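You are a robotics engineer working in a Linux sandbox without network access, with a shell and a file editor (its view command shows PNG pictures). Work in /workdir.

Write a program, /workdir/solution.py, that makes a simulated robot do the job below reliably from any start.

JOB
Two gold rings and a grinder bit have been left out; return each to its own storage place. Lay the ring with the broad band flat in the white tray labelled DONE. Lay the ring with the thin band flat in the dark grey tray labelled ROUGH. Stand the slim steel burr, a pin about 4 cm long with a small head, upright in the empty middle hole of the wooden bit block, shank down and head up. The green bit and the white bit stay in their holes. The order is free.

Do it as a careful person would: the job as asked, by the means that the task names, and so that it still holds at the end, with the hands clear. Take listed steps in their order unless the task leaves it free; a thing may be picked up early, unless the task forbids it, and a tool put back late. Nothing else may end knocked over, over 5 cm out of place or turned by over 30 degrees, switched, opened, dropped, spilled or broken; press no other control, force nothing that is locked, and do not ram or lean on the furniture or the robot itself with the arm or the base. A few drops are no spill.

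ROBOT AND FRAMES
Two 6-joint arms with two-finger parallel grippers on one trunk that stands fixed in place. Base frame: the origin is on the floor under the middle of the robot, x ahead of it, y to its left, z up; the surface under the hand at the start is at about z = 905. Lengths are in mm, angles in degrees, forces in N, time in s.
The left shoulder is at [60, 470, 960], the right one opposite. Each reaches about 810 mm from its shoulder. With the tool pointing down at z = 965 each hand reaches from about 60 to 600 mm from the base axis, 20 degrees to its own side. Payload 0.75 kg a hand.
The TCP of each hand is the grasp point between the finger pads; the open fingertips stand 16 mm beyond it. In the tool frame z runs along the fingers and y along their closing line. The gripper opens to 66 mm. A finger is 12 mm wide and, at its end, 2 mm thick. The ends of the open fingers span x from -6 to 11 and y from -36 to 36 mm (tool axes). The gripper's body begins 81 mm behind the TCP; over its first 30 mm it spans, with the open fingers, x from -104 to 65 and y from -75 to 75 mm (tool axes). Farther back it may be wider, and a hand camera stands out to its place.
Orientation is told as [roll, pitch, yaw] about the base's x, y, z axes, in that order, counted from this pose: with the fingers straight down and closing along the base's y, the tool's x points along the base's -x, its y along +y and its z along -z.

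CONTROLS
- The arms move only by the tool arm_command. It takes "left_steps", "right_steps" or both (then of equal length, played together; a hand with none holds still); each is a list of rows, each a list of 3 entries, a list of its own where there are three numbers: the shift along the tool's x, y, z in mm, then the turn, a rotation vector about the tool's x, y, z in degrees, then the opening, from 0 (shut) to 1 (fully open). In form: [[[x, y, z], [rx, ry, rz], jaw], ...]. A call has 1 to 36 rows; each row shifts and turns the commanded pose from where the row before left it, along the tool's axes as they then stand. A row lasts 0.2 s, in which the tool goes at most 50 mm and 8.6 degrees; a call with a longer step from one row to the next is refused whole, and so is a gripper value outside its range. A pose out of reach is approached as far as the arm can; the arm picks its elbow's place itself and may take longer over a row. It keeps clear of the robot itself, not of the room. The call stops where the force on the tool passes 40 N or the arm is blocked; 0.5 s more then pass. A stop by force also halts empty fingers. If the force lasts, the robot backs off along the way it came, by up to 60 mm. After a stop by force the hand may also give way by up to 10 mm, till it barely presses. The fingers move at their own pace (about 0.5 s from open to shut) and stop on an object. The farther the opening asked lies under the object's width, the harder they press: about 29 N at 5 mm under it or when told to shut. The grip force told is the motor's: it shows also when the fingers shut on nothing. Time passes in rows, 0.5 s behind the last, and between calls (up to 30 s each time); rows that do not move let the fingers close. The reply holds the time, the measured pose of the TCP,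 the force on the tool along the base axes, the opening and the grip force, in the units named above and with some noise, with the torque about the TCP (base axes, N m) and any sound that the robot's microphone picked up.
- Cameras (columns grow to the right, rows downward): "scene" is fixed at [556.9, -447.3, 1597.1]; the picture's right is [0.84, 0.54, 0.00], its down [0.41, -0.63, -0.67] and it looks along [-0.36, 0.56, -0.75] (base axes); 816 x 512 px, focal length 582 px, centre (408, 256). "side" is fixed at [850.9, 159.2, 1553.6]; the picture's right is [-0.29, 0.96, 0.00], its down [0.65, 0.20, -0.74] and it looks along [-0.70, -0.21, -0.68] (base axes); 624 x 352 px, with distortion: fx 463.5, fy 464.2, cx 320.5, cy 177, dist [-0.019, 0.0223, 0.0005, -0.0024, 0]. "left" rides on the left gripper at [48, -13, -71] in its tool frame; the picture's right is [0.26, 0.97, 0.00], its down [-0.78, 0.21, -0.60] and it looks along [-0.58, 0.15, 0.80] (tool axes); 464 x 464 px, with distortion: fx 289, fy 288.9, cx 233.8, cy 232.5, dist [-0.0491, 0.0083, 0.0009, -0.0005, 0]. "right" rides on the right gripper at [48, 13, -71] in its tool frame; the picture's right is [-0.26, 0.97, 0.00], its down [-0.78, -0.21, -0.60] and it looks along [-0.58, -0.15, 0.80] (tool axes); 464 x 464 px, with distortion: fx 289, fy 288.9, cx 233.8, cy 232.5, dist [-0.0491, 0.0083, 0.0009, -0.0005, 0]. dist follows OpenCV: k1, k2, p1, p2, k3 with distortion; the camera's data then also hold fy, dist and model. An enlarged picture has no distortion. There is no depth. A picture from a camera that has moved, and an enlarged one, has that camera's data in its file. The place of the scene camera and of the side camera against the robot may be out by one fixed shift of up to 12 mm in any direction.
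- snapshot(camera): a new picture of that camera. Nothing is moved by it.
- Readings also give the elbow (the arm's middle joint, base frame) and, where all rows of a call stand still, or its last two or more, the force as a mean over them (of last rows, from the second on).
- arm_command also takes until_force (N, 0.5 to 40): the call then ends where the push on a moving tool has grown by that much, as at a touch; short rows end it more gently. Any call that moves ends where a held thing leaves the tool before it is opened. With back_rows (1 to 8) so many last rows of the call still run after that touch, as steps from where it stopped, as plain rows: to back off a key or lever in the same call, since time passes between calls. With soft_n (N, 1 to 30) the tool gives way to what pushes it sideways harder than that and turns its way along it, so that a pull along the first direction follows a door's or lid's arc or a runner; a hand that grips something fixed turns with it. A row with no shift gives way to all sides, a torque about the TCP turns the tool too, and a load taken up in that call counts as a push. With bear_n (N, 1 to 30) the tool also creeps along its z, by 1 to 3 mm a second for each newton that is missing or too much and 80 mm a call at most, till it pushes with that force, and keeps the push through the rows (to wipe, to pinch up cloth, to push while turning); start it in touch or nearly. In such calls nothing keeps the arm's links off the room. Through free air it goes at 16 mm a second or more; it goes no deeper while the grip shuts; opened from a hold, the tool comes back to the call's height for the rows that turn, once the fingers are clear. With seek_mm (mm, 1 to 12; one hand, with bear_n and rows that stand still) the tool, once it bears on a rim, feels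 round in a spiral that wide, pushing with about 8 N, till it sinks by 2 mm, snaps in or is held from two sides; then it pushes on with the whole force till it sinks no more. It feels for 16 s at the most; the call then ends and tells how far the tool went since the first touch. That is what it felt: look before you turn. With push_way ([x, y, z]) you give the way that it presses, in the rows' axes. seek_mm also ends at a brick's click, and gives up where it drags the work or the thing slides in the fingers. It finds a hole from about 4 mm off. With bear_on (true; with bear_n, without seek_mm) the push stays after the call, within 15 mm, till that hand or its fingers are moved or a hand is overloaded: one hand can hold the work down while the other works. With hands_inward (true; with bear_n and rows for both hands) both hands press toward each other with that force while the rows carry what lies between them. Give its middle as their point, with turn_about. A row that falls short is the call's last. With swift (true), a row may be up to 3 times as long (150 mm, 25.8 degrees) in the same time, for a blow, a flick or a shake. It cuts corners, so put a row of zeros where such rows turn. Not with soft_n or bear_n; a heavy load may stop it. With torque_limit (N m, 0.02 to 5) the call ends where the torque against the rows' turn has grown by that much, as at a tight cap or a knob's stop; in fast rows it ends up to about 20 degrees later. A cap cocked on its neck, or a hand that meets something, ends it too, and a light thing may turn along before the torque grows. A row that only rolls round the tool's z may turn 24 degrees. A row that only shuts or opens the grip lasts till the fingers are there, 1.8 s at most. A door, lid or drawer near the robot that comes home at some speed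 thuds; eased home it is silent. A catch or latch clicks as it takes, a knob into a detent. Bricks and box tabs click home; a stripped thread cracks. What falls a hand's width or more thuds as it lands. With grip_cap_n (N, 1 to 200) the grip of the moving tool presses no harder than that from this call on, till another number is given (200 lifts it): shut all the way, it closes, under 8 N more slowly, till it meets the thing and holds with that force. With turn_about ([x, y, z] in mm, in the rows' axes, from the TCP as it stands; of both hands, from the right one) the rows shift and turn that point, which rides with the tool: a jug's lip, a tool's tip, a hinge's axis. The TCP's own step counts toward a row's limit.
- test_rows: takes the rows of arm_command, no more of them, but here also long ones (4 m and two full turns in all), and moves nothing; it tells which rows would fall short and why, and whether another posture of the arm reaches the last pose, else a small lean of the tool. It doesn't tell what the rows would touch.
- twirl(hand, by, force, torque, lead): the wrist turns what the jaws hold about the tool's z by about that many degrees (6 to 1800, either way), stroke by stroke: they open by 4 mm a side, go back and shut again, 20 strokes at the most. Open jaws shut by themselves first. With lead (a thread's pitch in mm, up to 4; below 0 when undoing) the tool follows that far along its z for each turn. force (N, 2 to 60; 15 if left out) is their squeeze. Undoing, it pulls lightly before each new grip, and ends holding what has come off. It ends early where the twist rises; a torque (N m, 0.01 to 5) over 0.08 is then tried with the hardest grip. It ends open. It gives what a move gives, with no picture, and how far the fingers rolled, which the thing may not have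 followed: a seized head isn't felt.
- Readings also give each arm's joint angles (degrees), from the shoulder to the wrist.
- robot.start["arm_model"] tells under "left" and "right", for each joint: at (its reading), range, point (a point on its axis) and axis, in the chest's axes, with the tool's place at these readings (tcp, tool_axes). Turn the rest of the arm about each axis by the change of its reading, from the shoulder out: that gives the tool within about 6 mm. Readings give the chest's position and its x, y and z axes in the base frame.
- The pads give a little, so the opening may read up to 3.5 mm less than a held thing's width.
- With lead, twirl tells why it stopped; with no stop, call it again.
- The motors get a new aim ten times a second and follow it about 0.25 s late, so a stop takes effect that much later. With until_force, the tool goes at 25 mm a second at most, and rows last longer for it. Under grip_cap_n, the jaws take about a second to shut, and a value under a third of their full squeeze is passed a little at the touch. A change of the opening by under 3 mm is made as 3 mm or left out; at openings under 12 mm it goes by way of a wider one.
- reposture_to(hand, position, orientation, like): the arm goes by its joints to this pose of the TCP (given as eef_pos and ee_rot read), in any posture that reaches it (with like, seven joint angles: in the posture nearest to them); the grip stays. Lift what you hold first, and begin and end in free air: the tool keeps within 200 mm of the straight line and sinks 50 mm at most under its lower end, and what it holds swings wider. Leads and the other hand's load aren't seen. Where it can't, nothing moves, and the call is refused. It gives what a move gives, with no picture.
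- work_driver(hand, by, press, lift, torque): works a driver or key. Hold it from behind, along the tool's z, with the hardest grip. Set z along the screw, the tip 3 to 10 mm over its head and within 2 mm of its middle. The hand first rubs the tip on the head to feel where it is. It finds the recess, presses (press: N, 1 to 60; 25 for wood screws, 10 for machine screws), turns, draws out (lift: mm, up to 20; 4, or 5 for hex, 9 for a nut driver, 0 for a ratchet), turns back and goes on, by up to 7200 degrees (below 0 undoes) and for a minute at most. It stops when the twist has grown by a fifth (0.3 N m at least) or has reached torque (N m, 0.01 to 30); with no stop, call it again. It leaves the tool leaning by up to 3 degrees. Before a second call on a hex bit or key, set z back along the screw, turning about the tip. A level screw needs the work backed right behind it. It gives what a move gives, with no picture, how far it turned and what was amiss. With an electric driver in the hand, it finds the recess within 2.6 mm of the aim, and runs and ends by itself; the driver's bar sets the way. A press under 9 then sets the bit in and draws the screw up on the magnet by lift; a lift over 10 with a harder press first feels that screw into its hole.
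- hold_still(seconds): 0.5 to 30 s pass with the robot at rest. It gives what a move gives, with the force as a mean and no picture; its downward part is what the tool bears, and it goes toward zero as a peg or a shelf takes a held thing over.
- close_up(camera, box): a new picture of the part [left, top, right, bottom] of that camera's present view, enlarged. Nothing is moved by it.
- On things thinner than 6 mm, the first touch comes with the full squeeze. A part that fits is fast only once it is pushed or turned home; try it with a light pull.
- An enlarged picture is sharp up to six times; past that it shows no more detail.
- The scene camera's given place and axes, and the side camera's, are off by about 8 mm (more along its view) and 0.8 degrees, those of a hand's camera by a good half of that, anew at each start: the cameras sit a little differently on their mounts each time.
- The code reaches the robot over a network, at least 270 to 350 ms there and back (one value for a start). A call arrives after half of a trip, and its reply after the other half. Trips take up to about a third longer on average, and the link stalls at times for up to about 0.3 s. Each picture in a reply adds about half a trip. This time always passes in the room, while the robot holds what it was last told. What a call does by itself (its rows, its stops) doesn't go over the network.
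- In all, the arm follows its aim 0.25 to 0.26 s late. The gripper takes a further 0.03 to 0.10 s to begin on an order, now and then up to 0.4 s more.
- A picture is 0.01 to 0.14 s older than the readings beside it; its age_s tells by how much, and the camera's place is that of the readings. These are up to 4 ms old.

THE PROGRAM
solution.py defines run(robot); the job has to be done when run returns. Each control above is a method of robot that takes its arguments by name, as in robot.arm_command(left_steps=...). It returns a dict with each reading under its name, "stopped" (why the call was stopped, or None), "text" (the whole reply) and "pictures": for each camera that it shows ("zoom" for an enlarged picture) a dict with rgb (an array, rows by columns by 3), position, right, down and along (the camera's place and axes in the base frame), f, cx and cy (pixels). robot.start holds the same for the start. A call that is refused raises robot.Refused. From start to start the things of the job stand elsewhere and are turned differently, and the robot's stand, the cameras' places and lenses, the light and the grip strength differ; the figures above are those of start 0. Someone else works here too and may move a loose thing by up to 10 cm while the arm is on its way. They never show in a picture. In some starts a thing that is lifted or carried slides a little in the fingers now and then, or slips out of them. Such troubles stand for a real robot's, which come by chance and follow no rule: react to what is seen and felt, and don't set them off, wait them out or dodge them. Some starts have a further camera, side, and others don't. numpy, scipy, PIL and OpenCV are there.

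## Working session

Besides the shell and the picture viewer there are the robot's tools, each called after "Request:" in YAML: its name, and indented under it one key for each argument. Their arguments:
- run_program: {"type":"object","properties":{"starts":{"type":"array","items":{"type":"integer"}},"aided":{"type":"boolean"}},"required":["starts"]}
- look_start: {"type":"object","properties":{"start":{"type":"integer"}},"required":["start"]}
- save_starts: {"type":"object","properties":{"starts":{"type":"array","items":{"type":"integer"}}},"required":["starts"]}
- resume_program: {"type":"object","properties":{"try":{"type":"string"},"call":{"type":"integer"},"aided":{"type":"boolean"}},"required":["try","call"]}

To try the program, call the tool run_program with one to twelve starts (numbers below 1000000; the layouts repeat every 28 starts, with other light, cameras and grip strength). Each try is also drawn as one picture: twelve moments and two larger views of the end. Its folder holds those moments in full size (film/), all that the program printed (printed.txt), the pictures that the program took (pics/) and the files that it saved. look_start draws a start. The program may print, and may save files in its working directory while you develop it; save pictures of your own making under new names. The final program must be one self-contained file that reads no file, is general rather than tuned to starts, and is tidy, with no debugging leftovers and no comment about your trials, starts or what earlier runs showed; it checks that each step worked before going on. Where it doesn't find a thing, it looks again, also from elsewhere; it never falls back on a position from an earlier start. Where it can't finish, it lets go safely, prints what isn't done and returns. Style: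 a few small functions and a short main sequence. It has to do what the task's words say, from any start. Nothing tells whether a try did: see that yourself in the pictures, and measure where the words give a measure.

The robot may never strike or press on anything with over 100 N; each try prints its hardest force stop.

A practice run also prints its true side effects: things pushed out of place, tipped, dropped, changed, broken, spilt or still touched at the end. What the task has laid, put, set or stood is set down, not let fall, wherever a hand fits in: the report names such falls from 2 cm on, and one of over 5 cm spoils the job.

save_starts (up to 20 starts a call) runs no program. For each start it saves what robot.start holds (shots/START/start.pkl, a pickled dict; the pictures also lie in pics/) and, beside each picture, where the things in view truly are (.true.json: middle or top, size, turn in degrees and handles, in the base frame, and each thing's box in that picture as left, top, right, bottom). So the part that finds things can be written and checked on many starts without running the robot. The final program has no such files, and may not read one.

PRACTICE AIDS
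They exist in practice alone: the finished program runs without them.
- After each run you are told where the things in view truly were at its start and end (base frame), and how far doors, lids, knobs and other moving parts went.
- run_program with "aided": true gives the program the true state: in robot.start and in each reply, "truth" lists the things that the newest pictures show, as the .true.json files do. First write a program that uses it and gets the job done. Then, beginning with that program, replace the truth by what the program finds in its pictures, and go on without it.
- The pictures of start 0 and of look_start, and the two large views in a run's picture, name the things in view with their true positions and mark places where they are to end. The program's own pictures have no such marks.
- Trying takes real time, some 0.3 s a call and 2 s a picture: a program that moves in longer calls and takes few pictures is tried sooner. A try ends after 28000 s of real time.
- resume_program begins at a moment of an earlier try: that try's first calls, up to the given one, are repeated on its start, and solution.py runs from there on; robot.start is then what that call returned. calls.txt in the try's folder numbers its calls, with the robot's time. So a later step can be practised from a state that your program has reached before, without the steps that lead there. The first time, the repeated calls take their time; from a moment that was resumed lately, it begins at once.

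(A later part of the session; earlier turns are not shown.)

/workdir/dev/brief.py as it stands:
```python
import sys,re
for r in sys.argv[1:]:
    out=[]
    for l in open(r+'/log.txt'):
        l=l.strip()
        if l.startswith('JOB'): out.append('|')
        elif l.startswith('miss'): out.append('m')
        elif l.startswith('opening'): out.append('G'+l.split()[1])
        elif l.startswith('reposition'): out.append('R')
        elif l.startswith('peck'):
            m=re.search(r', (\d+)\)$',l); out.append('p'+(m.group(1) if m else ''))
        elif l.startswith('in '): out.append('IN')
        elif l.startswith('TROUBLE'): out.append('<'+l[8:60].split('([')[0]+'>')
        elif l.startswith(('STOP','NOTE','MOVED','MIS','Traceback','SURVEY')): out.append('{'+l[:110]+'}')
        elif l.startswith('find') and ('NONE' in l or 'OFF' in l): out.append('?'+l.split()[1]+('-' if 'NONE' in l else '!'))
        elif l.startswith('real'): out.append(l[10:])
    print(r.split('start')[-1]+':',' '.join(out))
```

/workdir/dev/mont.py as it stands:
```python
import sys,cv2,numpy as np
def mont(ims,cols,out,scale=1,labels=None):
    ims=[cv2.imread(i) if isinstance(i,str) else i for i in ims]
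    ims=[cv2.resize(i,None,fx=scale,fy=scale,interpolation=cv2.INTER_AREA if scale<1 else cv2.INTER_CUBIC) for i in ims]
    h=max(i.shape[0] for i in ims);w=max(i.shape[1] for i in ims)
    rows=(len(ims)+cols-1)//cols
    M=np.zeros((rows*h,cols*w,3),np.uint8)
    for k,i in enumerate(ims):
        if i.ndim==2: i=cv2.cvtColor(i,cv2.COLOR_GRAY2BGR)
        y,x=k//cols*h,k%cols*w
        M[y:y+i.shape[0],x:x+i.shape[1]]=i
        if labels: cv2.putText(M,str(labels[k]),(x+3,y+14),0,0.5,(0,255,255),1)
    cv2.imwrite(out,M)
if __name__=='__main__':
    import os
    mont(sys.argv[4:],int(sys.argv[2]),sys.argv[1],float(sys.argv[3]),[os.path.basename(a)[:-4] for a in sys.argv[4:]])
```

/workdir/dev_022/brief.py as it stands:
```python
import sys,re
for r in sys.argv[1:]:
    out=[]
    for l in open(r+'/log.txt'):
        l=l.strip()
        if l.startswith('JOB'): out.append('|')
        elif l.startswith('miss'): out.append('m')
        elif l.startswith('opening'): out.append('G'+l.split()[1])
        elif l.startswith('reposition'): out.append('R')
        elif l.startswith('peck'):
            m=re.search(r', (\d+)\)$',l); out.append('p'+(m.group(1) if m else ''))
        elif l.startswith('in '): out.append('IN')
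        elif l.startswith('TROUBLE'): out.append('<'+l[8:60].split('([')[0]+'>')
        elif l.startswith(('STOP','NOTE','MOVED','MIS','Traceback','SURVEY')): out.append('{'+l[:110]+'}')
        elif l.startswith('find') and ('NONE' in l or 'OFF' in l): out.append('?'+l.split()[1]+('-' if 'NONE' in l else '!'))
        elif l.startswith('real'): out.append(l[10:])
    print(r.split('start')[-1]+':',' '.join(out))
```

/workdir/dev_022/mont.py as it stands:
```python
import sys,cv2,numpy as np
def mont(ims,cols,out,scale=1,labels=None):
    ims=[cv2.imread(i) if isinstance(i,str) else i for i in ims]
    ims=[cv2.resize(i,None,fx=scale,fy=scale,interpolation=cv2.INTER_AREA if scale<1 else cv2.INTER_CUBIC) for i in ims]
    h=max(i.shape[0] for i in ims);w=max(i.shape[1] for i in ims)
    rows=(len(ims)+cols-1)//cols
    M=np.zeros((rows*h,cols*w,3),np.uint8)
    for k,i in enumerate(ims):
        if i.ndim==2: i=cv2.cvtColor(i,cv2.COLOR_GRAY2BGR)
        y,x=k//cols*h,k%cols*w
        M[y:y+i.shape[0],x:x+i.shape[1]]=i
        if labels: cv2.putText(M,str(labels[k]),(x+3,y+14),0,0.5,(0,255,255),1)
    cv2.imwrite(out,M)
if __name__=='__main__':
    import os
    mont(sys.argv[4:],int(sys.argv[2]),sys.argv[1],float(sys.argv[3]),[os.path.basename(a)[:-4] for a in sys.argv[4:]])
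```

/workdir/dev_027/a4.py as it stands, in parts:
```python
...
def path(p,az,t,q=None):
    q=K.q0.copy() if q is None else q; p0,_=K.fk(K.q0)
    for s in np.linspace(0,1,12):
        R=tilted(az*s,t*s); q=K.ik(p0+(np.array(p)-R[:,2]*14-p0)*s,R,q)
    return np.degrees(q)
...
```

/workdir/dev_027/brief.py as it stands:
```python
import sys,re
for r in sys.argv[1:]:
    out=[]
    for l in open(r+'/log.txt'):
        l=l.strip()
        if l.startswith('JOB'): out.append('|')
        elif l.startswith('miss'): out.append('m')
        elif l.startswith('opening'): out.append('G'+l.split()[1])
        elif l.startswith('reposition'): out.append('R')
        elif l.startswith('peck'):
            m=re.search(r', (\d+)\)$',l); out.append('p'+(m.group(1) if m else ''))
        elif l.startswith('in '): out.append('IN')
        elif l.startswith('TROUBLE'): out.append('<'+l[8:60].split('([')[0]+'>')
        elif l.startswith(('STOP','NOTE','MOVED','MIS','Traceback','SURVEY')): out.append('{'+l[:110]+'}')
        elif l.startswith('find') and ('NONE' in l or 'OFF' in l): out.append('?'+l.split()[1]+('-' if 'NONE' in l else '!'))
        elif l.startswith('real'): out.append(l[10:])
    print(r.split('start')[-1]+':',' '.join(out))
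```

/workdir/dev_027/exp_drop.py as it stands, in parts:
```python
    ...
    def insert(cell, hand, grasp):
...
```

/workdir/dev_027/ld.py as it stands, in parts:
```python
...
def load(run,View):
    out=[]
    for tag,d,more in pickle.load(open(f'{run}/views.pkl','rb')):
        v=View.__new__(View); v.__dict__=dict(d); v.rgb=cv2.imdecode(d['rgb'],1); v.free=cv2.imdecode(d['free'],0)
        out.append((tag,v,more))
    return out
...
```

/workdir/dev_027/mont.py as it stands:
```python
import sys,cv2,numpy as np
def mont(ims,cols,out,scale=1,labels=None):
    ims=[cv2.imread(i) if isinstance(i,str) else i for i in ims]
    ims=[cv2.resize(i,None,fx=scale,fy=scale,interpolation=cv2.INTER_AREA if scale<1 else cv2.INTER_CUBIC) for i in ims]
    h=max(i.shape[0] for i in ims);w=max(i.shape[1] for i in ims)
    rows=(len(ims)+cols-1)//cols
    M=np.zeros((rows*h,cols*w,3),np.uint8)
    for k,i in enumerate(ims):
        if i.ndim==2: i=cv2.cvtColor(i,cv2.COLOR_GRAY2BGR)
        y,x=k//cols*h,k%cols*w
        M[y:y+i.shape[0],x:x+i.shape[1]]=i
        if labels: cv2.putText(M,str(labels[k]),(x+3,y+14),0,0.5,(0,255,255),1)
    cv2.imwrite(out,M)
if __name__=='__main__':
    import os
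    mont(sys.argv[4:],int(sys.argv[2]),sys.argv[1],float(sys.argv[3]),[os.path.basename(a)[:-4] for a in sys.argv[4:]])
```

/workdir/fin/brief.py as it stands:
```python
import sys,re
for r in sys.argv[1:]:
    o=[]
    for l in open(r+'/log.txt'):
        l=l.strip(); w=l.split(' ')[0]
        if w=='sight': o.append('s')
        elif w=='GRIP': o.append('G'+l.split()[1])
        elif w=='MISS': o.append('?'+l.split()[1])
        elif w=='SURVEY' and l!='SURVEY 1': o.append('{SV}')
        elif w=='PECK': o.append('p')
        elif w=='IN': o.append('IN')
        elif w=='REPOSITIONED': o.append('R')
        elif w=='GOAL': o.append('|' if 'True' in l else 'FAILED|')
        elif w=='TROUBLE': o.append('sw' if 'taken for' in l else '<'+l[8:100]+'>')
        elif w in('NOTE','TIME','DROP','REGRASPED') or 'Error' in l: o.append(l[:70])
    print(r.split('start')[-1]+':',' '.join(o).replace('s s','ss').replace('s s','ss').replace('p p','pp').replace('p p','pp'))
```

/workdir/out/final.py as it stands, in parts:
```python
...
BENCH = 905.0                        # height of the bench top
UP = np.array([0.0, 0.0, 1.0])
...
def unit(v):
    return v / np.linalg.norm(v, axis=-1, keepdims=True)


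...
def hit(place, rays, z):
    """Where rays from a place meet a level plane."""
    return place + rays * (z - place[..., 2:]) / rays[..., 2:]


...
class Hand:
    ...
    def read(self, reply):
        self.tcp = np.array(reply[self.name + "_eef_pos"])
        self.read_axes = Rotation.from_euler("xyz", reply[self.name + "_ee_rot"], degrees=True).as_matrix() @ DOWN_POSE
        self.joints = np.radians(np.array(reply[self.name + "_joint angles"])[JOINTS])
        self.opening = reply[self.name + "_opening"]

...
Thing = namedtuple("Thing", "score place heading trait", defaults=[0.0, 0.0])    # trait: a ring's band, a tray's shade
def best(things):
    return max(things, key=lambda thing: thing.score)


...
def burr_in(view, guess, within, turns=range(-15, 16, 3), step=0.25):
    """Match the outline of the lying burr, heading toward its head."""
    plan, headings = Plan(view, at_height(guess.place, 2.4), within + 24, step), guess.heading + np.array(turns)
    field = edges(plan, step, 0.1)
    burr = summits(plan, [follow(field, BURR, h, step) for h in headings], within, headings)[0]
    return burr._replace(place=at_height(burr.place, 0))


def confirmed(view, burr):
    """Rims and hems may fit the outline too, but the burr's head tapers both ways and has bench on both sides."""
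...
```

```bash
cd /workdir; python3 fin/brief.py runs/028*; grep -n -v "touch\|leads" runs/028_start1200/log.txt | cut -c1-230 | head -90
```

```text
1200: sw sw sss G18.7 | sss G20.5 | ss G2.0 R ssss G1.5 <the right arm stopped in row 4 (right hand): the held thing left the tool; the commanded pos> ?burr {SV} ?burr ?burr ?burr ?burr {SV} ?burr ?burr ?burr ?burr <the burr is nowhere to be seen> ?burr ?burr ?burr ?burr {SV} ?burr ?burr ?burr ?burr {SV} ?burr ?burr ?burr ?burr <the burr is nowhere to be seen> ?burr ?burr ?burr ?burr {SV} ?burr ?burr ?burr ?burr {SV} ?burr ?burr ?burr ?burr <the burr is nowhere to be seen> ?burr ?burr ?burr ?burr {SV} ?burr ?burr ?burr ?burr {SV} ?burr ?burr ?burr ?burr <the burr is nowhere to be seen> FAILED| | | ?burr ?burr ?burr ?burr {SV} ?burr ?burr ?burr ?burr {SV} ?burr ?burr ?burr ?burr <the burr is nowhere to be seen> ?burr ?burr ?burr ?burr {SV} ?burr ?burr ?burr ?burr {SV} ?burr ?burr ?burr ?burr <the burr is nowhere to be seen> ?burr ?burr ?burr ?burr {SV} ?burr ?burr ?burr ?burr {SV} ?burr ?burr ?burr ?burr <the burr is nowhere to be seen> ?burr ?burr ?burr ?burr {SV} ?burr ?burr ?burr ?burr {SV} ?burr ?burr ?burr ?burr <the burr is nowhere to be seen> ?burr ?burr ?burr ?burr {SV} ?burr ?burr ?burr ?burr {SV} ?burr ?burr ?burr ?burr <the burr is nowhere to be seen> ?burr ?burr ?burr ?burr {SV} ?burr ?burr ?burr ?burr {SV} ?burr ?burr ?burr ?burr <the burr is nowhere to be seen> FAILED| TIME 3246 cpu 477
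1201: ss G19.6 | ss G18.8 | ss G1.6 R sss G1.8 p IN | | | | TIME 884 cpu 59
1202: sw ss G19.8 | ss G19.8 | ss G1.8 R sss G1.4 pppp IN | | | | TIME 1052 cpu 61
1203: sw sw sss G18.4 | sss G19.2 | ss G1.6 R sss G1.2 p IN | | | | TIME 944 cpu 59
1204: sw sw sss G18.5 | sss G19.8 | ss G1.8 R sss G1.8 pp IN | | | | TIME 961 cpu 62
1205: sw sw sss G19.8 | sss G19.5 | sss G1.3 p IN | | | | TIME 835 cpu 58
1206: sw sw sss G19.8 | sss G20.0 | ss G2.0 R sss G1.4 pp IN | | | | TIME 996 cpu 60
1207: sw ss G19.5 | ss G19.6 | sss G1.8 R sss G1.8 pp IN | | | | TIME 952 cpu 63
1208: sw sw sss G18.6 | ss G19.6 | sss G1.8 R sss G1.4 p IN | | | | TIME 923 cpu 60
1209: sw sss G19.1 | ss G18.9 | sss G1.5 pp IN | | | | TIME 894 cpu 58
1210: sw ss G18.7 | ss G18.7 | ss G1.9 R ssss G3.1 pp IN | | | | TIME 1073 cpu 59
1211: sw sw ss G19.9 | sss G19.5 | sss G1.8 p IN | | | | TIME 807 cpu 55
2:SURVEY 1
4: LOOK white tray left [461.  53.] ['0.55 [459.54  59.94] h93 t-0.69'] 28 
6: LOOK grey tray left [415. 241.] ['0.55 [412.91 239.1 ] h54 t-0.08'] 29 
7:TROUBLE what was taken for the white tray is the grey tray
9: LOOK broad ring left [392.  32.] ['0.88 [394.52  34.86] h0 t4.08'] 30 
11: LOOK thin ring left [302.  99.] ['0.85 [305.36  93.89] h0 t6.02'] 31 
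12:TROUBLE what was taken for the broad ring is the thin ring
14: LOOK block right [ 494. -100.] ['0.56 [ 495.5  -100.63] h82 t0.04'] 32 
16: LOOK burr right [383. -38.] ['0.79 [390.04 -45.56] h364 t0.00'] 33 None
17: LOOK white tray left [413. 239.] ['0.56 [413.08 239.74] h54 t-0.08'] 34 
18: LOOK broad ring left [305.  94.] ['0.85 [303.88  96.02] h0 t6.01'] 35 
19:  sight broad ring 0.87 [304.09  95.66] h0 t6.01 tip [302.4   96.26 972.34] offset 0.0
21:  sight broad ring 0.83 [306.49  94.32] h0 t6.01 tip [303.22  97.42 904.87] offset 0.1
23:  sight broad ring 0.83 [306.63  94.43] h0 t6.01 tip [306.1   95.7  905.04] offset 0.4
24:GRIP 18.7
26: LOOK white tray left [413. 240.] ['0.54 [411.12 236.  ] h54 t-0.08'] 39 
27: LOOK broad ring left [412. 241.] ['0.88 [410.06 235.85] h0 t5.69'] 40 
28:GOAL True the broad ring lying in the white tray
29: LOOK grey tray left [460.  60.] ['0.55 [458.49  59.85] h93 t-0.68'] 41 
30: LOOK thin ring left [395.  35.] ['0.88 [393.27  36.16] h0 t3.63'] 42 
31:  sight thin ring 0.96 [393.85  36.88] h0 t3.63 tip [393.12  35.07 975.9 ] offset 0.0
33:  sight thin ring 0.91 [395.27  36.14] h0 t3.63 tip [393.13  38.   904.72] offset -0.2
35:  sight thin ring 0.91 [395.47  36.22] h0 t3.63 tip [394.64  36.96 905.12] offset 0.3
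36:GRIP 20.5
38: LOOK grey tray left [458.  60.] ['0.51 [460.57  53.76] h96 t-0.70'] 46 
39: LOOK thin ring left [458.  60.] ['0.86 [454.93  57.51] h0 t3.55'] 47 
40:GOAL True the thin ring lying in the grey tray
41: LOOK block right [ 496. -101.] ['0.56 [ 495.02 -101.05] h81 t0.05'] 48 
42: LOOK burr right [390. -46.] ['0.83 [389.9  -45.54] h364 t0.00'] 49 None
43: LOOK grey tray right [461.  54.] ['0.73 [458.33  48.71] h96 t-0.64'] 50 
44:  sight burr 0.58 [386.47 -46.93] h361 t0.00 tip [386.7  -44.37 976.41] offset 0.0
46:  sight burr 0.63 [387.29 -47.43] h360 t0.00 tip [385.64 -47.32 904.8 ] offset -0.9
47:GRIP 2.0
49:REPOSITIONED
50: LOOK block right [ 495. -101.] ['0.57 [ 495.26 -101.32] h81 t0.03'] 53 
51: LOOK burr right [ 338. -101.] ['0.79 [ 339.67 -101.91] h664 t0.00'] 54 None
52:  sight burr 0.62 [ 338.63 -104.68] h660 t0.00 tip [336.62 -98.32 972.83] offset 0.0
54:  sight burr 0.62 [ 341.82 -103.04] h663 t0.00 tip [ 335.11 -102.65  907.97] offset -1.2
56:  sight burr 0.62 [ 341.61 -102.99] h660 t0.00 tip [ 337.97 -101.58  908.2 ] offset -1.0
58:  sight burr 0.62 [ 341.68 -102.92] h660 t0.00 tip [339.85 -99.77 908.29] offset -1.1
59:GRIP 1.5
60:    hole [497.84 -99.29 922.36] end [10.76 -0.17 10.51]
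61:STOP call 225 stopped in row 4 (right hand): the held thing left the tool; the commanded pose is now the measured one [259.1, 380.2, 1096.9] [484.3, -96.4, 965.6]
62:TROUBLE the right arm stopped in row 4 (right hand): the held thing left the tool; the commanded pose is now the measured one
63: LOOK block right [ 495. -101.] ['0.56 [ 495.64 -100.51] h82 t0.14'] 62 
64: MISS burr right [495. -98.] [] 63 None
65:SURVEY 2
67: MISS burr left [409.   8.] [] 74 None
68: MISS burr left [269. 179.] [] 75 None
69: MISS burr left [286. 320.] [] 76 None
70: MISS burr left [268.   8.] [] 77 None
71:SURVEY 3
73: MISS burr left [475. 125.] [] 88 None
74: MISS burr right [ 269. -130.] [] 89 None
75: MISS burr left [415.   4.] [] 90 None
76: MISS burr right [268. -36.] [] 91 None
77:TROUBLE the burr is nowhere to be seen
78: LOOK block right [ 496. -101.] ['0.57 [ 495.3  -100.92] h81 t0.10'] 92 
80: MISS burr right [ 270. -229.] [] 93 None
81: MISS burr right [528. -60.] [] 94 None
82: MISS burr left [408.  99.] [] 95 None
83: MISS burr left [464. 213.] [] 96 None
84:SURVEY 4
86: MISS burr right [511. -15.] [] 107 None
87: MISS burr left [289. 232.] [] 108 None
88: MISS burr left [347. 236.] [] 109 None
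89: MISS burr right [270. -95.] [] 110 None
90:SURVEY 5
92: MISS burr right [ 293. -264.] [] 121 None
93: MISS burr left [379. 180.] [] 122 None
94: MISS burr left [409.  99.] [] 123 None
95: MISS burr left [266. 358.] [] 124 None
96:TROUBLE the burr is nowhere to be seen
97: LOOK block right [ 495. -101.] ['0.56 [ 495.71 -100.7 ] h81 t0.12'] 125 
99: MISS burr left [270. 159.] [] 126 None
100: MISS burr left [268. 101.] [] 127 None
101: MISS burr left [264. 213.] [] 128 None
102: MISS burr right [292. -71.] [] 129 None
103:SURVEY 6
105: MISS burr left [500. 261.] [] 140 None
106: MISS burr left [439. 321.] [] 141 None
107: MISS burr left [355. 199.] [] 142 None
108: MISS burr right [ 270. -169.] [] 143 None
109:SURVEY 7
111: MISS burr left [409.  56.] [] 154 None
112: MISS burr left [290.  36.] [] 155 None
113: MISS burr right [528. -91.] [] 156 None
114: MISS burr right [479. -55.] [] 157 None
115:TROUBLE the burr is nowhere to be seen
116: LOOK block right [ 496. -101.] ['0.56 [ 495.43 -100.9 ] h81 t0.12'] 158 
```

View /workdir/runs/028_start1200/film.png

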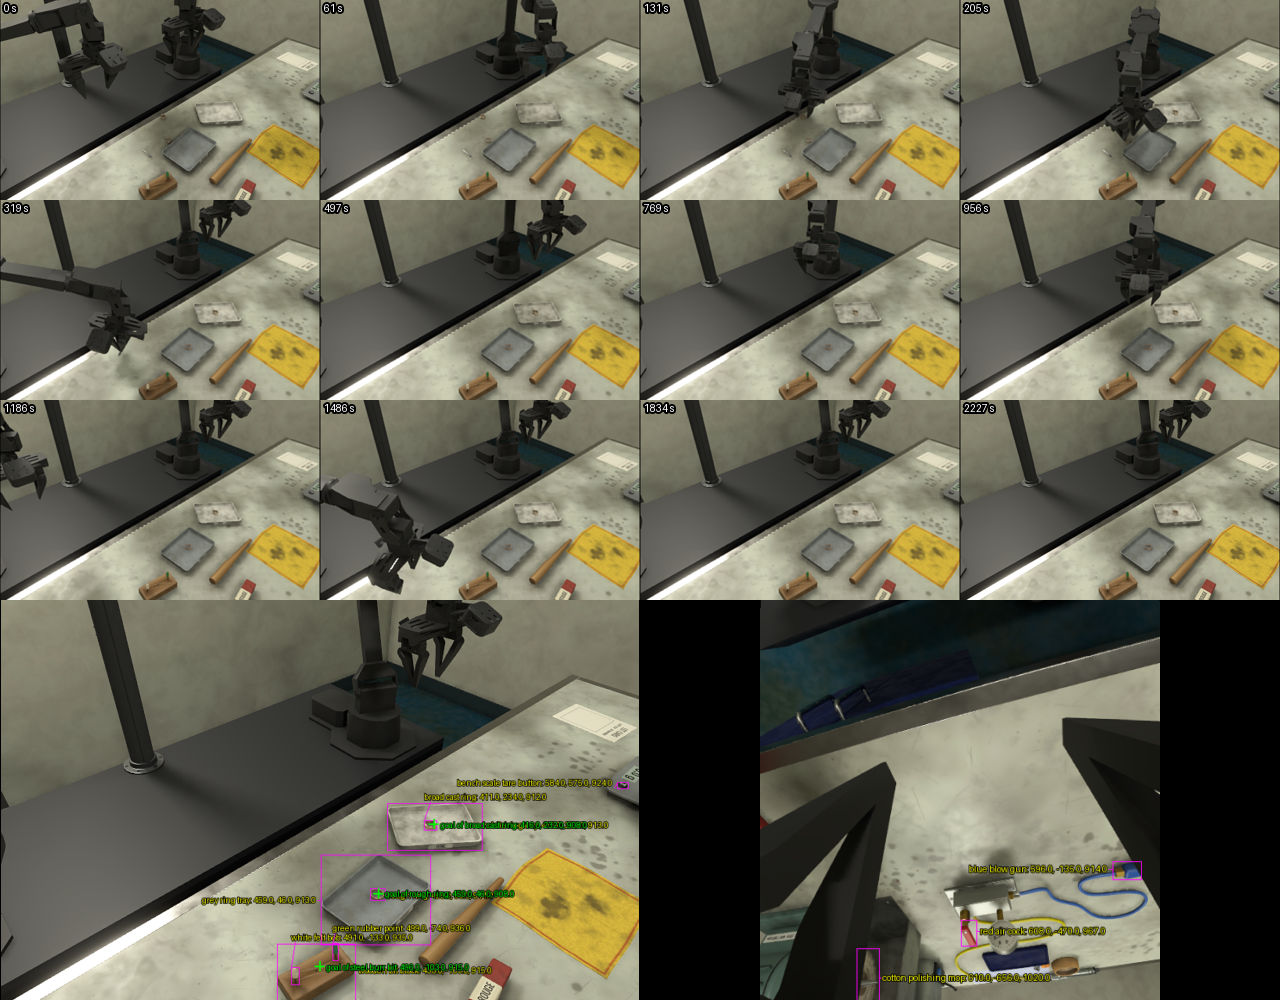

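```bash
cd /workdir; cat dev/pick.py; sed -n 218,240p runs/028_start1200/calls.txt | cut -c1-200; python3 dev/pick.py 3 1 028_start1200:61,62,63,69,70,71,72,73,94
```

```text
import sys; sys.path.insert(0,'/workdir/dev')
from ld import *
class View: pass
cols=int(sys.argv[1]); scale=float(sys.argv[2]); ims=[];lab=[]
for a in sys.argv[3:]:
    r,ks=a.split(':'); L=load(glob.glob('/workdir/runs/*'+r)[-1] if False else 'runs/'+r,View)
    if ks=='?': print([(k,t,m.get('name','')) for k,(t,v,m) in enumerate(L)][:110]); continue
    for k in eval('['+ks+']'):
        tag,v,m=L[k]; im=bgr(v.rgb); im[cv2.Canny(v.free*255,50,100)>0]=(0,0,255)
        ims.append(im); lab.append(f'{r.split("start")[-1]}:{k} {tag} {m.get("name","")}')
if ims: mont(ims,cols,'/workdir/out/m1.png',scale,lab)
218 398.0 s arm_command
219 398.3 s close_up
220 400.9 s arm_command
221 406.0 s arm_command
222 406.5 s close_up
223 408.3 s arm_command
224 408.7 s close_up
225 410.9 s arm_command
226 412.4 s arm_command
227 414.3 s arm_command
228 418.2 s arm_command
229 418.8 s close_up
230 421.1 s arm_command
231 421.4 s close_up
232 426.1 s arm_command
233 428.4 s arm_command
234 428.8 s snapshot
235 431.5 s arm_command
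236 431.8 s snapshot
237 434.7 s arm_command
238 435.1 s snapshot
239 437.8 s arm_command
240 438.1 s snapshot
```

View /workdir/out/m1.png

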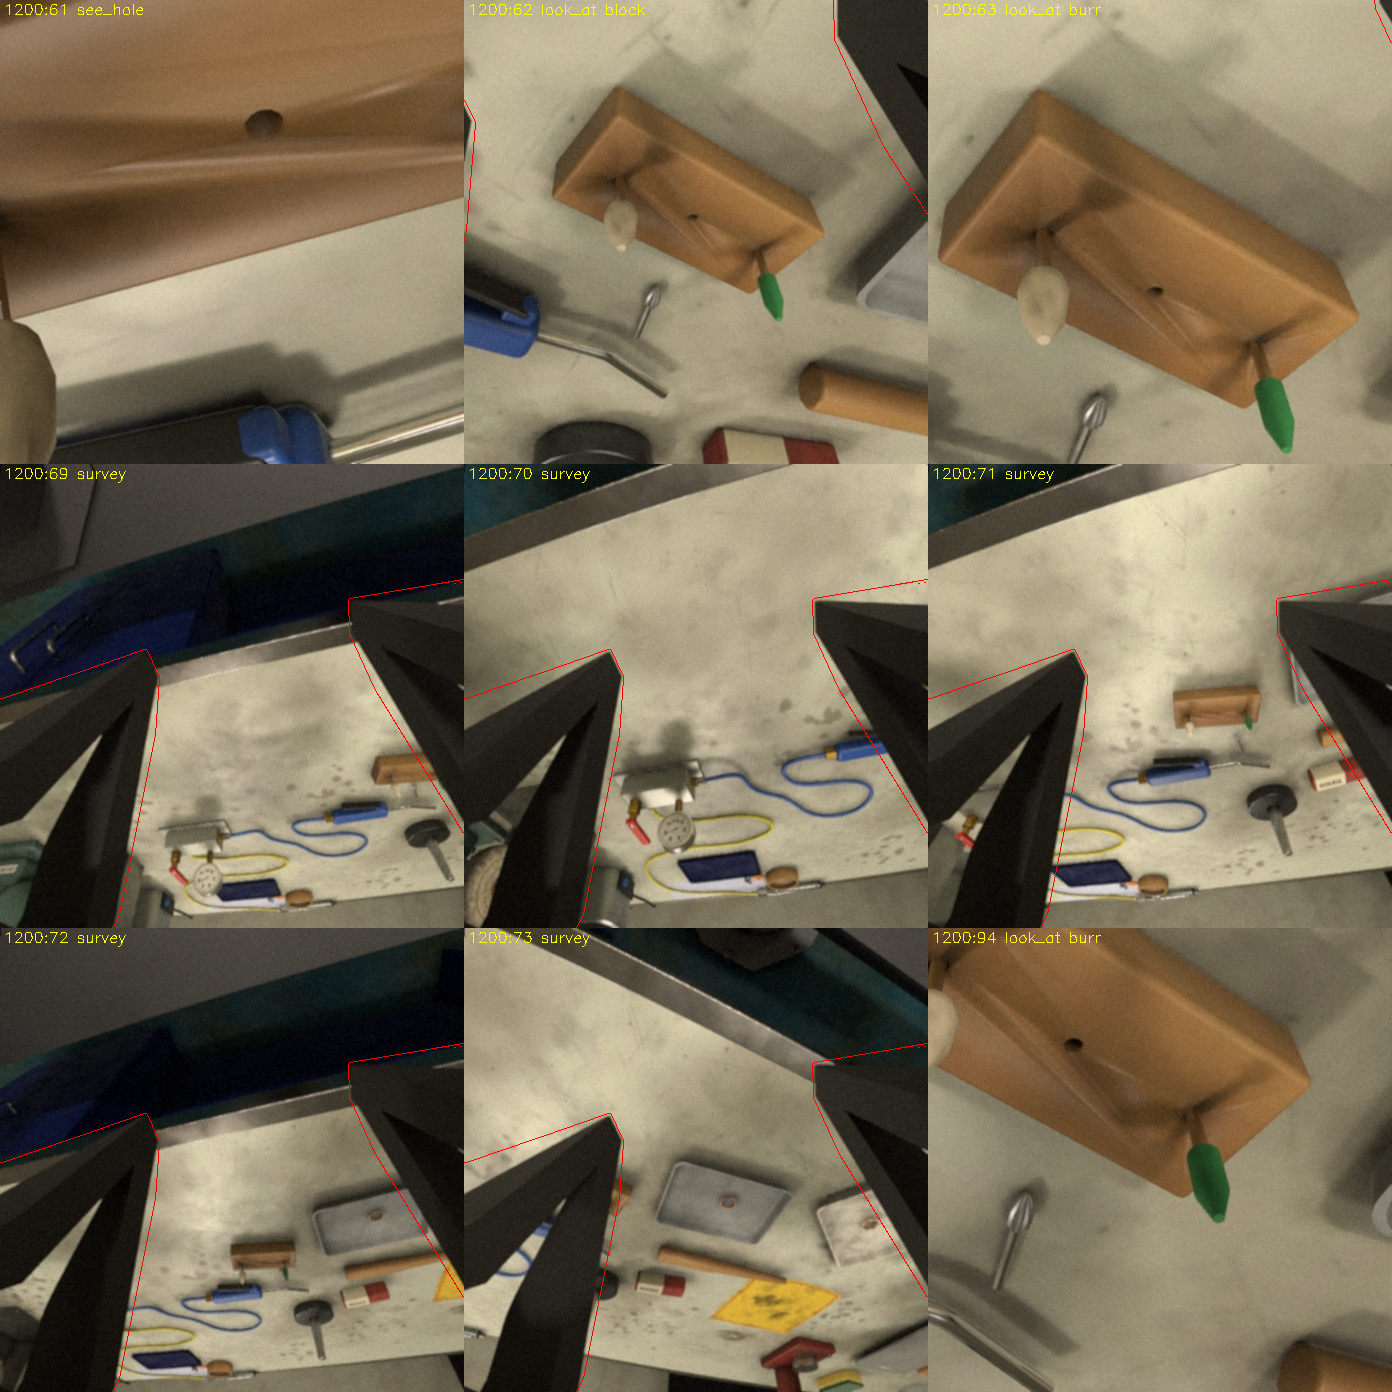

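```bash
cd /workdir; ls runs | wc -l; ls runs | cut -d_ -f1 | uniq -c | tr '\n' ';'; echo; for r in runs/*; do if grep -q "held thing left" $r/log.txt $r/printed.txt 2>/dev/null; then echo "== $r"; grep -h -B3 -m1 "held thing left" $r/log.txt 2>/dev/null| cut -c1-220; fi; done | grep -v "^--" | head -150
```

```text
121
      1 003;      3 004;      3 005;      1 006;      3 007;      3 008;      3 009;      2 010;      2 011;      3 012;      3 013;      3 014;      3 015;      4 016;     10 017;      3 018;      2 019;      2 020;     10 021;     10 022;      6 023;      5 024;      4 025;     12 026;      8 027;     12 028;
== runs/012_start8
([339.0, -149.0, 960.0], 88, 956.0)
end [10.2  -0.62  9.56] 0.9032584
(0.0, 85, array([   9.45,    9.09,  111.3 ,   54.15,   59.94, -106.37]))
   STOP stopped in row 2 (right hand): the held thing left the tool; the commanded pose is now the measured one
== runs/013_start0
peck 8 [-0.94 -0.51  2.03] [ 0.56  0.24 -0.3 ] [-1.5 -2.1 -0.2] ([455.0, -195.0, 943.0], 21, 924.0) [452.0, -192.0, 915.0]
peck 8 [-1.8  -1.34  1.67] [-1.24  0.2  -0.23] [-4.4 -3.5  0.2] ([453.0, -194.0, 943.0], 21, 924.0) [453.0, -192.0, 915.0]
peck 8 [-1.39  0.66  4.44] [-0.06  0.61 -0.31] [-0.5  0.7  0.4] ([455.0, -195.0, 943.0], 21, 924.0) [453.0, -192.0, 915.0]
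   STOP stopped in row 7 (right hand): the held thing left the tool; the commanded pose is now the measured one
== runs/013_start8
(0.0, 85, array([   9.35,    9.15,  111.31,   54.46,   60.04, -106.62]))
hole [ 425.01 -256.68  925.  ] 0.9129676
([436.0, -261.0, 1003.0], 3, 984.0)
   STOP stopped in row 5 (right hand): the held thing left the tool; the commanded pose is now the measured one
== runs/023_start42
  opening 1.9
  end [10.51  0.02 10.3 ] 0.89
  heading 79.00556278228763 ahead 37.82083870511692 block 349.0055627822876
   STOP call 58 stopped in row 23 (right hand): the held thing left the tool; the commanded pose is now the measured one [262.7, 381.5, 1092.0] [358.5, -252.1, 997.0]
== runs/023_start45
  hole [ 407.24 -182.56  916.08] 0.77
  hole [ 408.29 -180.61  916.08] 0.63
  end [12.93 -0.18 15.49] 0.95
   STOP call 300 stopped in row 6 (right hand): the held thing left the tool; the commanded pose is now the measured one [261.5, 381.4, 1092.7] [391.0, -200.5, 947.5]
== runs/026_start1000
  opening 1.9
  end [10.89  0.34 11.08] 0.9
  heading 23.769432544708188 ahead 42.98700994870108 block 298.76943254470825
   STOP call 354 stopped in row 10 (right hand): the held thing left the tool; the commanded pose is now the measured one [261.6, 382.1, 1095.1] [345.5, -59.6, 995.3]
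== runs/026_start1006
  sight thin ring 0.82 [233.68  20.58] h0 t4.10 d[0. 0.]
  miss [0.12 0.29 0.25] [ 0.    0.   -0.72] 0.0
  opening 18.4
   STOP call 155 stopped in row 7 (left hand): the held thing left the tool; the commanded pose is now the measured one [325.7, 5.2, 952.8] [258.6, -378.8, 1095.4]
== runs/028_start1200
  sight burr 0.62 [ 341.68 -102.92] h660 t0.00 tip [339.85 -99.77 908.29] offset -1.1
GRIP 1.5
    hole [497.84 -99.29 922.36] end [10.76 -0.17 10.51]
STOP call 225 stopped in row 4 (right hand): the held thing left the tool; the commanded pose is now the measured one [259.1, 380.2, 1096.9] [484.3, -96.4, 965.6]
```

```bash
cd /workdir; cat dev/ld.py; ls dev out | tr '\n' ' '; for r in runs/027*; do echo == $r; grep -h "DROP\|REGRASPED\|nowhere" $r/log.txt | cut -c1-200; done; ls dev_027; cat dev/drop*.py 2>/dev/null | head -70
```

```text
import pickle,cv2,numpy as np,sys,glob
sys.path.insert(0,'/workdir/dev')
from mont import mont
np.set_printoptions(precision=2,suppress=True,linewidth=200)
def load(run,View):
    out=[]
    for tag,d,more in pickle.load(open(f'{run}/views.pkl','rb')):
        v=View.__new__(View); v.__dict__=dict(d); v.rgb=cv2.imdecode(d['rgb'],1); v.free=cv2.imdecode(d['free'],0)
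        out.append((tag,v,more))
    return out
def bgr(a): return np.clip(a,0,255).astype(np.uint8)[...,::-1].copy()
import re,json
def surveys(r,G):
    """first survey's views with the height offset taken out and the masks redrawn; truth at the start"""
    L=[(v,m) for t,v,m in load(r,G['View']) if t=='survey'][:8]
    off=[float(re.search(r'\[(.*?)\]',l).group(1).split()[3]) for l in open(r+'/log.txt') if l.startswith('bias')]
    out=[]
    for v,m in L:
        d=off[m['hand']=='right']*G['UP']; tcp=v.tcp-d
        pic=dict(rgb=v.rgb,f=v.focal[0],fy=v.focal[1],cx=v.centre[0],cy=v.centre[1],dist=[v.k1,v.k2])
        w=G['View'](pic,v.place-d,v.axes,[tcp+(G['TIP']+G['finger'](m.get('opening',65.9),s,0.8))@v.tool.T for s in (-1,1)]); w.tcp,w.tool=tcp,v.tool; out.append(w)
    n=int(r.split('start')[-1]); T={}
    for p in glob.glob(f'/workdir/shots/{n}/pics/*.true.json'):
        T.update({t['name']:t for t in json.load(open(p))['things'] if 'centre' in t})
    return out,{**L[-1][1]['truth'],**T}
dev: a10.py a2.py a3.py a4.py a5.py a6.py a7.py a8.py a9.py b1.py b10.py b11.py b12.py b13.py b2.py b3.py b4.py b5.py b6.py b7.py b8.py b9.py base.py brief.py brief2.sh c1.py cell0.py core.py e1.py e10.py e11.py e12.py e2.py e3.py e4.py e5.py e6.py e7.py e8.py e9.py ed.py exp_drop.py exp_peck.py f1.py f2.py f3.py f4.py f5.py g1.py g2.py g3.py g4.py g5.py g6.py g7.py g8.py g9.py h1.py h2.py h3.py i1.py i10.py i11.py i12.py i13.py i14.py i2.py i3.py i4.py i5.py i6.py i7.py i8.py i9.py job.py ld.py mkset.py mont.py old pick.py pk.py rig.py see.py show.py spot.py spy.py summ.py tagged.py  out: __pycache__ a.txt b.txt b5.txt burrcand.pkl burrset.pkl cal0.pkl cal4.pkl cal6.pkl feat.pkl final.py m1.png m2.png p42.png p70013.png ref.png rods.pkl sol_022.py sol_026.py stand.pkl trays.pkl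 == runs/027_start1100
REGRASPED 0
DROP [ 427.44 -258.83  985.44] ([422.0, -246.0, 927.0], 87) {'block': [435.0, -250.0, 915.0], 'white tray': [412.0, 274.0, 913.0], 'grey tray': [411.0, -31.0, 913.0]}
TROUBLE the burr is nowhere to be seen ([422.0, -246.0, 927.0], 87)
RESULT the burr is nowhere to be seen
TROUBLE the burr is nowhere to be seen ([422.0, -246.0, 927.0], 87)
RESULT the burr is nowhere to be seen
TROUBLE the burr is nowhere to be seen ([422.0, -246.0, 927.0], 87)
RESULT the burr is nowhere to be seen
== runs/027_start1103
REGRASPED 0
DROP [ 344.83 -182.61  976.81] ([283.0, -203.0, 907.0], 87) {'block': [446.0, -287.0, 915.0], 'white tray': [380.0, 277.0, 913.0], 'grey tray': [398.0, -4.0, 913.0]}
REGRASPED 1
DROP [ 443.7  -282.05  982.13] ([519.0, -268.0, 907.0], 87) {'block': [446.0, -287.0, 915.0], 'white tray': [380.0, 277.0, 913.0], 'grey tray': [398.0, -4.0, 913.0]}
TROUBLE the burr is nowhere to be seen ([519.0, -268.0, 907.0], 87)
RESULT the burr is nowhere to be seen
TROUBLE the burr is nowhere to be seen ([519.0, -268.0, 907.0], 87)
RESULT the burr is nowhere to be seen
TROUBLE the burr is nowhere to be seen ([519.0, -268.0, 907.0], 87)
RESULT the burr is nowhere to be seen
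TROUBLE the burr is nowhere to be seen ([519.0, -268.0, 907.0], 87)
RESULT the burr is nowhere to be seen
== runs/027_start1106
REGRASPED 0
DROP [ 352.18 -184.52  983.57] ([432.0, -101.0, 907.0], 87) {'block': [362.0, -241.0, 915.0], 'white tray': [348.0, 253.0, 913.0], 'grey tray': [440.0, 0.0, 913.0]}
REGRASPED 1
DROP [ 360.39 -211.85  983.29] ([357.0, -125.0, 907.0], 87) {'block': [362.0, -241.0, 915.0], 'white tray': [348.0, 253.0, 913.0], 'grey tray': [440.0, 0.0, 913.0]}
REGRASPED 2
DROP [ 384.89 -124.85  979.68] ([384.0, -127.0, 907.0], 87) {'block': [362.0, -241.0, 915.0], 'white tray': [348.0, 253.0, 913.0], 'grey tray': [440.0, 0.0, 913.0]}
REGRASPED 3
DROP [ 362.   -239.52  983.38] ([362.0, -310.0, 907.0], 87) {'block': [362.0, -241.0, 915.0], 'white tray': [348.0, 253.0, 913.0], 'grey tray': [440.0, 0.0, 913.0]}
REGRASPED 4
== runs/027_start1109
REGRASPED 0
DROP [ 362.07 -130.87  978.06] ([338.0, -143.0, 907.0], 87) {'block': [412.0, -195.0, 915.0], 'white tray': [341.0, 275.0, 913.0], 'grey tray': [418.0, 57.0, 913.0]}
REGRASPED 1
DROP [ 408.04 -190.77  983.01] ([463.0, -195.0, 907.0], 87) {'block': [412.0, -195.0, 915.0], 'white tray': [341.0, 275.0, 913.0], 'grey tray': [418.0, 57.0, 913.0]}
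TROUBLE the burr is nowhere to be seen ([463.0, -195.0, 907.0], 87)
RESULT the burr is nowhere to be seen
TROUBLE the burr is nowhere to be seen ([463.0, -195.0, 907.0], 87)
RESULT the burr is nowhere to be seen
TROUBLE the burr is nowhere to be seen ([463.0, -195.0, 907.0], 87)
RESULT the burr is nowhere to be seen
TROUBLE the burr is nowhere to be seen ([463.0, -195.0, 907.0], 87)
RESULT the burr is nowhere to be seen
== runs/027_start1112
REGRASPED 0
DROP [ 405.48 -146.98  984.97] ([436.0, -129.0, 918.0], 133) {'block': [408.0, -138.0, 915.0], 'white tray': [425.0, 340.0, 913.0], 'grey tray': [461.0, 84.0, 913.0]}
TROUBLE the burr is nowhere to be seen ([436.0, -129.0, 918.0], 133)
RESULT the burr is nowhere to be seen
TROUBLE the burr is nowhere to be seen ([436.0, -129.0, 918.0], 133)
RESULT the burr is nowhere to be seen
TROUBLE the burr is nowhere to be seen ([436.0, -129.0, 918.0], 133)
RESULT the burr is nowhere to be seen
== runs/027_start1115
REGRASPED 0
DROP [352.52 -76.89 981.88] ([344.0, -41.0, 907.0], 87) {'block': [430.0, -209.0, 915.0], 'white tray': [417.0, 336.0, 913.0], 'grey tray': [399.0, 75.0, 913.0]}
REGRASPED 1
DROP [ 407.43 -204.22  984.68] ([392.0, -173.0, 907.0], 87) {'block': [430.0, -209.0, 915.0], 'white tray': [417.0, 336.0, 913.0], 'grey tray': [399.0, 75.0, 913.0]}
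TROUBLE the burr is nowhere to be seen ([392.0, -173.0, 907.0], 87)
RESULT the burr is nowhere to be seen
TROUBLE the burr is nowhere to be seen ([392.0, -173.0, 907.0], 87)
RESULT the burr is nowhere to be seen
TROUBLE the burr is nowhere to be seen ([392.0, -173.0, 907.0], 87)
RESULT the burr is nowhere to be seen
== runs/027_start1118
REGRASPED 0
DROP [ 319.97 -172.8   983.59] ([419.0, -179.0, 907.0], 87) {'block': [310.0, -219.0, 915.0], 'white tray': [292.0, 224.0, 913.0], 'grey tray': [411.0, 1.0, 913.0]}
REGRASPED 1
DROP [ 327.63 -207.01  984.59] ([344.0, -199.0, 907.0], 87) {'block': [310.0, -219.0, 915.0], 'white tray': [292.0, 224.0, 913.0], 'grey tray': [411.0, 1.0, 913.0]}
TROUBLE the burr is nowhere to be seen ([344.0, -199.0, 907.0], 87)
RESULT the burr is nowhere to be seen
TROUBLE the burr is nowhere to be seen ([344.0, -199.0, 907.0], 87)
RESULT the burr is nowhere to be seen
TROUBLE the burr is nowhere to be seen ([344.0, -199.0, 907.0], 87)
RESULT the burr is nowhere to be seen
TROUBLE the burr is nowhere to be seen ([344.0, -199.0, 907.0], 87)
RESULT the burr is nowhere to be seen
== runs/027_start1121
REGRASPED 0
DROP [ 336.93 -231.5   981.97] ([253.0, -208.0, 907.0], 87) {'block': [343.0, -234.0, 915.0], 'white tray': [419.0, 315.0, 913.0], 'grey tray': [440.0, 0.0, 913.0]}
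TROUBLE the burr is nowhere to be seen ([253.0, -208.0, 907.0], 87)
RESULT the burr is nowhere to be seen
TROUBLE the burr is nowhere to be seen ([253.0, -208.0, 907.0], 87)
RESULT the burr is nowhere to be seen
TROUBLE the burr is nowhere to be seen ([253.0, -208.0, 907.0], 87)
RESULT the burr is nowhere to be seen
TROUBLE the burr is nowhere to be seen ([253.0, -208.0, 907.0], 87)
RESULT the burr is nowhere to be seen
a10.py
a2.py
a3.py
a4.py
a5.py
a6.py
a7.py
a8.py
a9.py
b1.py
b10.py
b11.py
b12.py
b13.py
b2.py
b3.py
b4.py
b5.py
b6.py
b7.py
b8.py
b9.py
base.py
brief.py
brief2.sh
c1.py
cell0.py
core.py
e1.py
e10.py
e11.py
e12.py
e2.py
e3.py
e4.py
e5.py
e6.py
e7.py
e8.py
e9.py
ed.py
exp_drop.py
exp_peck.py
f1.py
f2.py
f3.py
f4.py
f5.py
g1.py
g2.py
g3.py
g4.py
g5.py
g6.py
g7.py
g8.py
g9.py
h1.py
h2.py
h3.py
i1.py
i10.py
i11.py
i12.py
i13.py
i2.py
i3.py
i4.py
i5.py
i6.py
i7.py
i8.py
i9.py
job.py
ld.py
mkset.py
mont.py
old
pick.py
pk.py
rig.py
see.py
show.py
spot.py
spy.py
summ.py
tagged.py
```

```bash
cd /workdir; cat > dev/j1.py <<'E'
import sys; sys.path.insert(0,'/workdir/dev')
from ld import *
G={}; exec(open('/workdir/out/final.py').read(),G); globals().update({k:v for k,v in G.items() if not k.startswith('__')})
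def score(view,guess,within=30):
    rod = burr_in(view, guess, within, range(0, 360, 5), 0.35)
    return best(confirmed(view, burr_in(view, rod._replace(heading=rod.heading + flip), 8)) for flip in (0, 180))
import copy
for r in sorted(glob.glob('runs/028*'))[1:]:
    o=[]
    for k,(tag,v,m) in enumerate(load(r,View)):
        if m.get('name')=='burr' and v.tcp[2]>975:
            g=Thing(*m['guess']); ang=np.degrees(np.arccos(unit(v.place-g.place)[2]))
            s=score(v,g)
            w=copy.copy(v); w.place=v.place-20*UP
            g2=g._replace(place=hit(v.place,s.place-v.place,BENCH+20))
            s2=score(w,g2)
            o.append(f'{tag[:4]} {ang:.0f}deg {s.score:.2f}/{s2.score:.2f}')
    print(r[-4:],' | '.join(o),flush=True)
E
python3 dev/j1.py
```

```text
1201 look 41deg 0.86/0.70 | look 41deg 0.87/0.79 | sigh 16deg 0.75/0.80 | look 41deg 0.96/0.83 | sigh 6deg 0.71/0.66
1202 look 42deg 0.96/0.83 | look 42deg 0.96/0.88 | sigh 18deg 0.74/0.85 | look 42deg 0.92/0.82 | sigh 6deg 0.78/0.78
1203 look 42deg 0.91/0.81 | look 42deg 0.93/0.85 | sigh 17deg 0.79/0.75 | look 42deg 0.95/0.86 | sigh 6deg 0.79/0.81
1204 look 40deg 0.96/0.87 | look 40deg 0.95/0.86 | sigh 15deg 0.78/0.75 | look 40deg 0.77/0.68 | sigh 7deg 0.00/0.71
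1205 look 41deg 0.92/0.77 | look 41deg 0.94/0.77 | sigh 7deg 0.91/0.74
1206 look 41deg 0.83/0.74 | look 41deg 0.88/0.78 | sigh 15deg 0.72/0.00 | look 40deg 0.89/0.89 | sigh 7deg 0.85/0.83
1207 look 41deg 0.95/0.75 | look 41deg 0.92/0.77 | sigh 17deg 0.84/0.81 | look 40deg 0.71/0.68 | sigh 6deg 0.74/0.63
1208 look 41deg 0.89/0.80 | look 41deg 0.90/0.88 | sigh 17deg 0.75/0.73 | look 41deg 0.73/0.64 | sigh 7deg 0.84/0.74
1209 look 42deg 0.95/0.86 | look 42deg 0.88/0.82 | sigh 6deg 0.95/0.85
1210 look 42deg 0.93/0.86 | look 42deg 0.95/0.86 | sigh 19deg 0.75/0.85 | look 41deg 0.82/0.79 | sigh 6deg 0.75/0.72
1211 look 41deg 0.88/0.80 | look 41deg 0.88/0.79 | sigh 7deg 0.95/0.73
```

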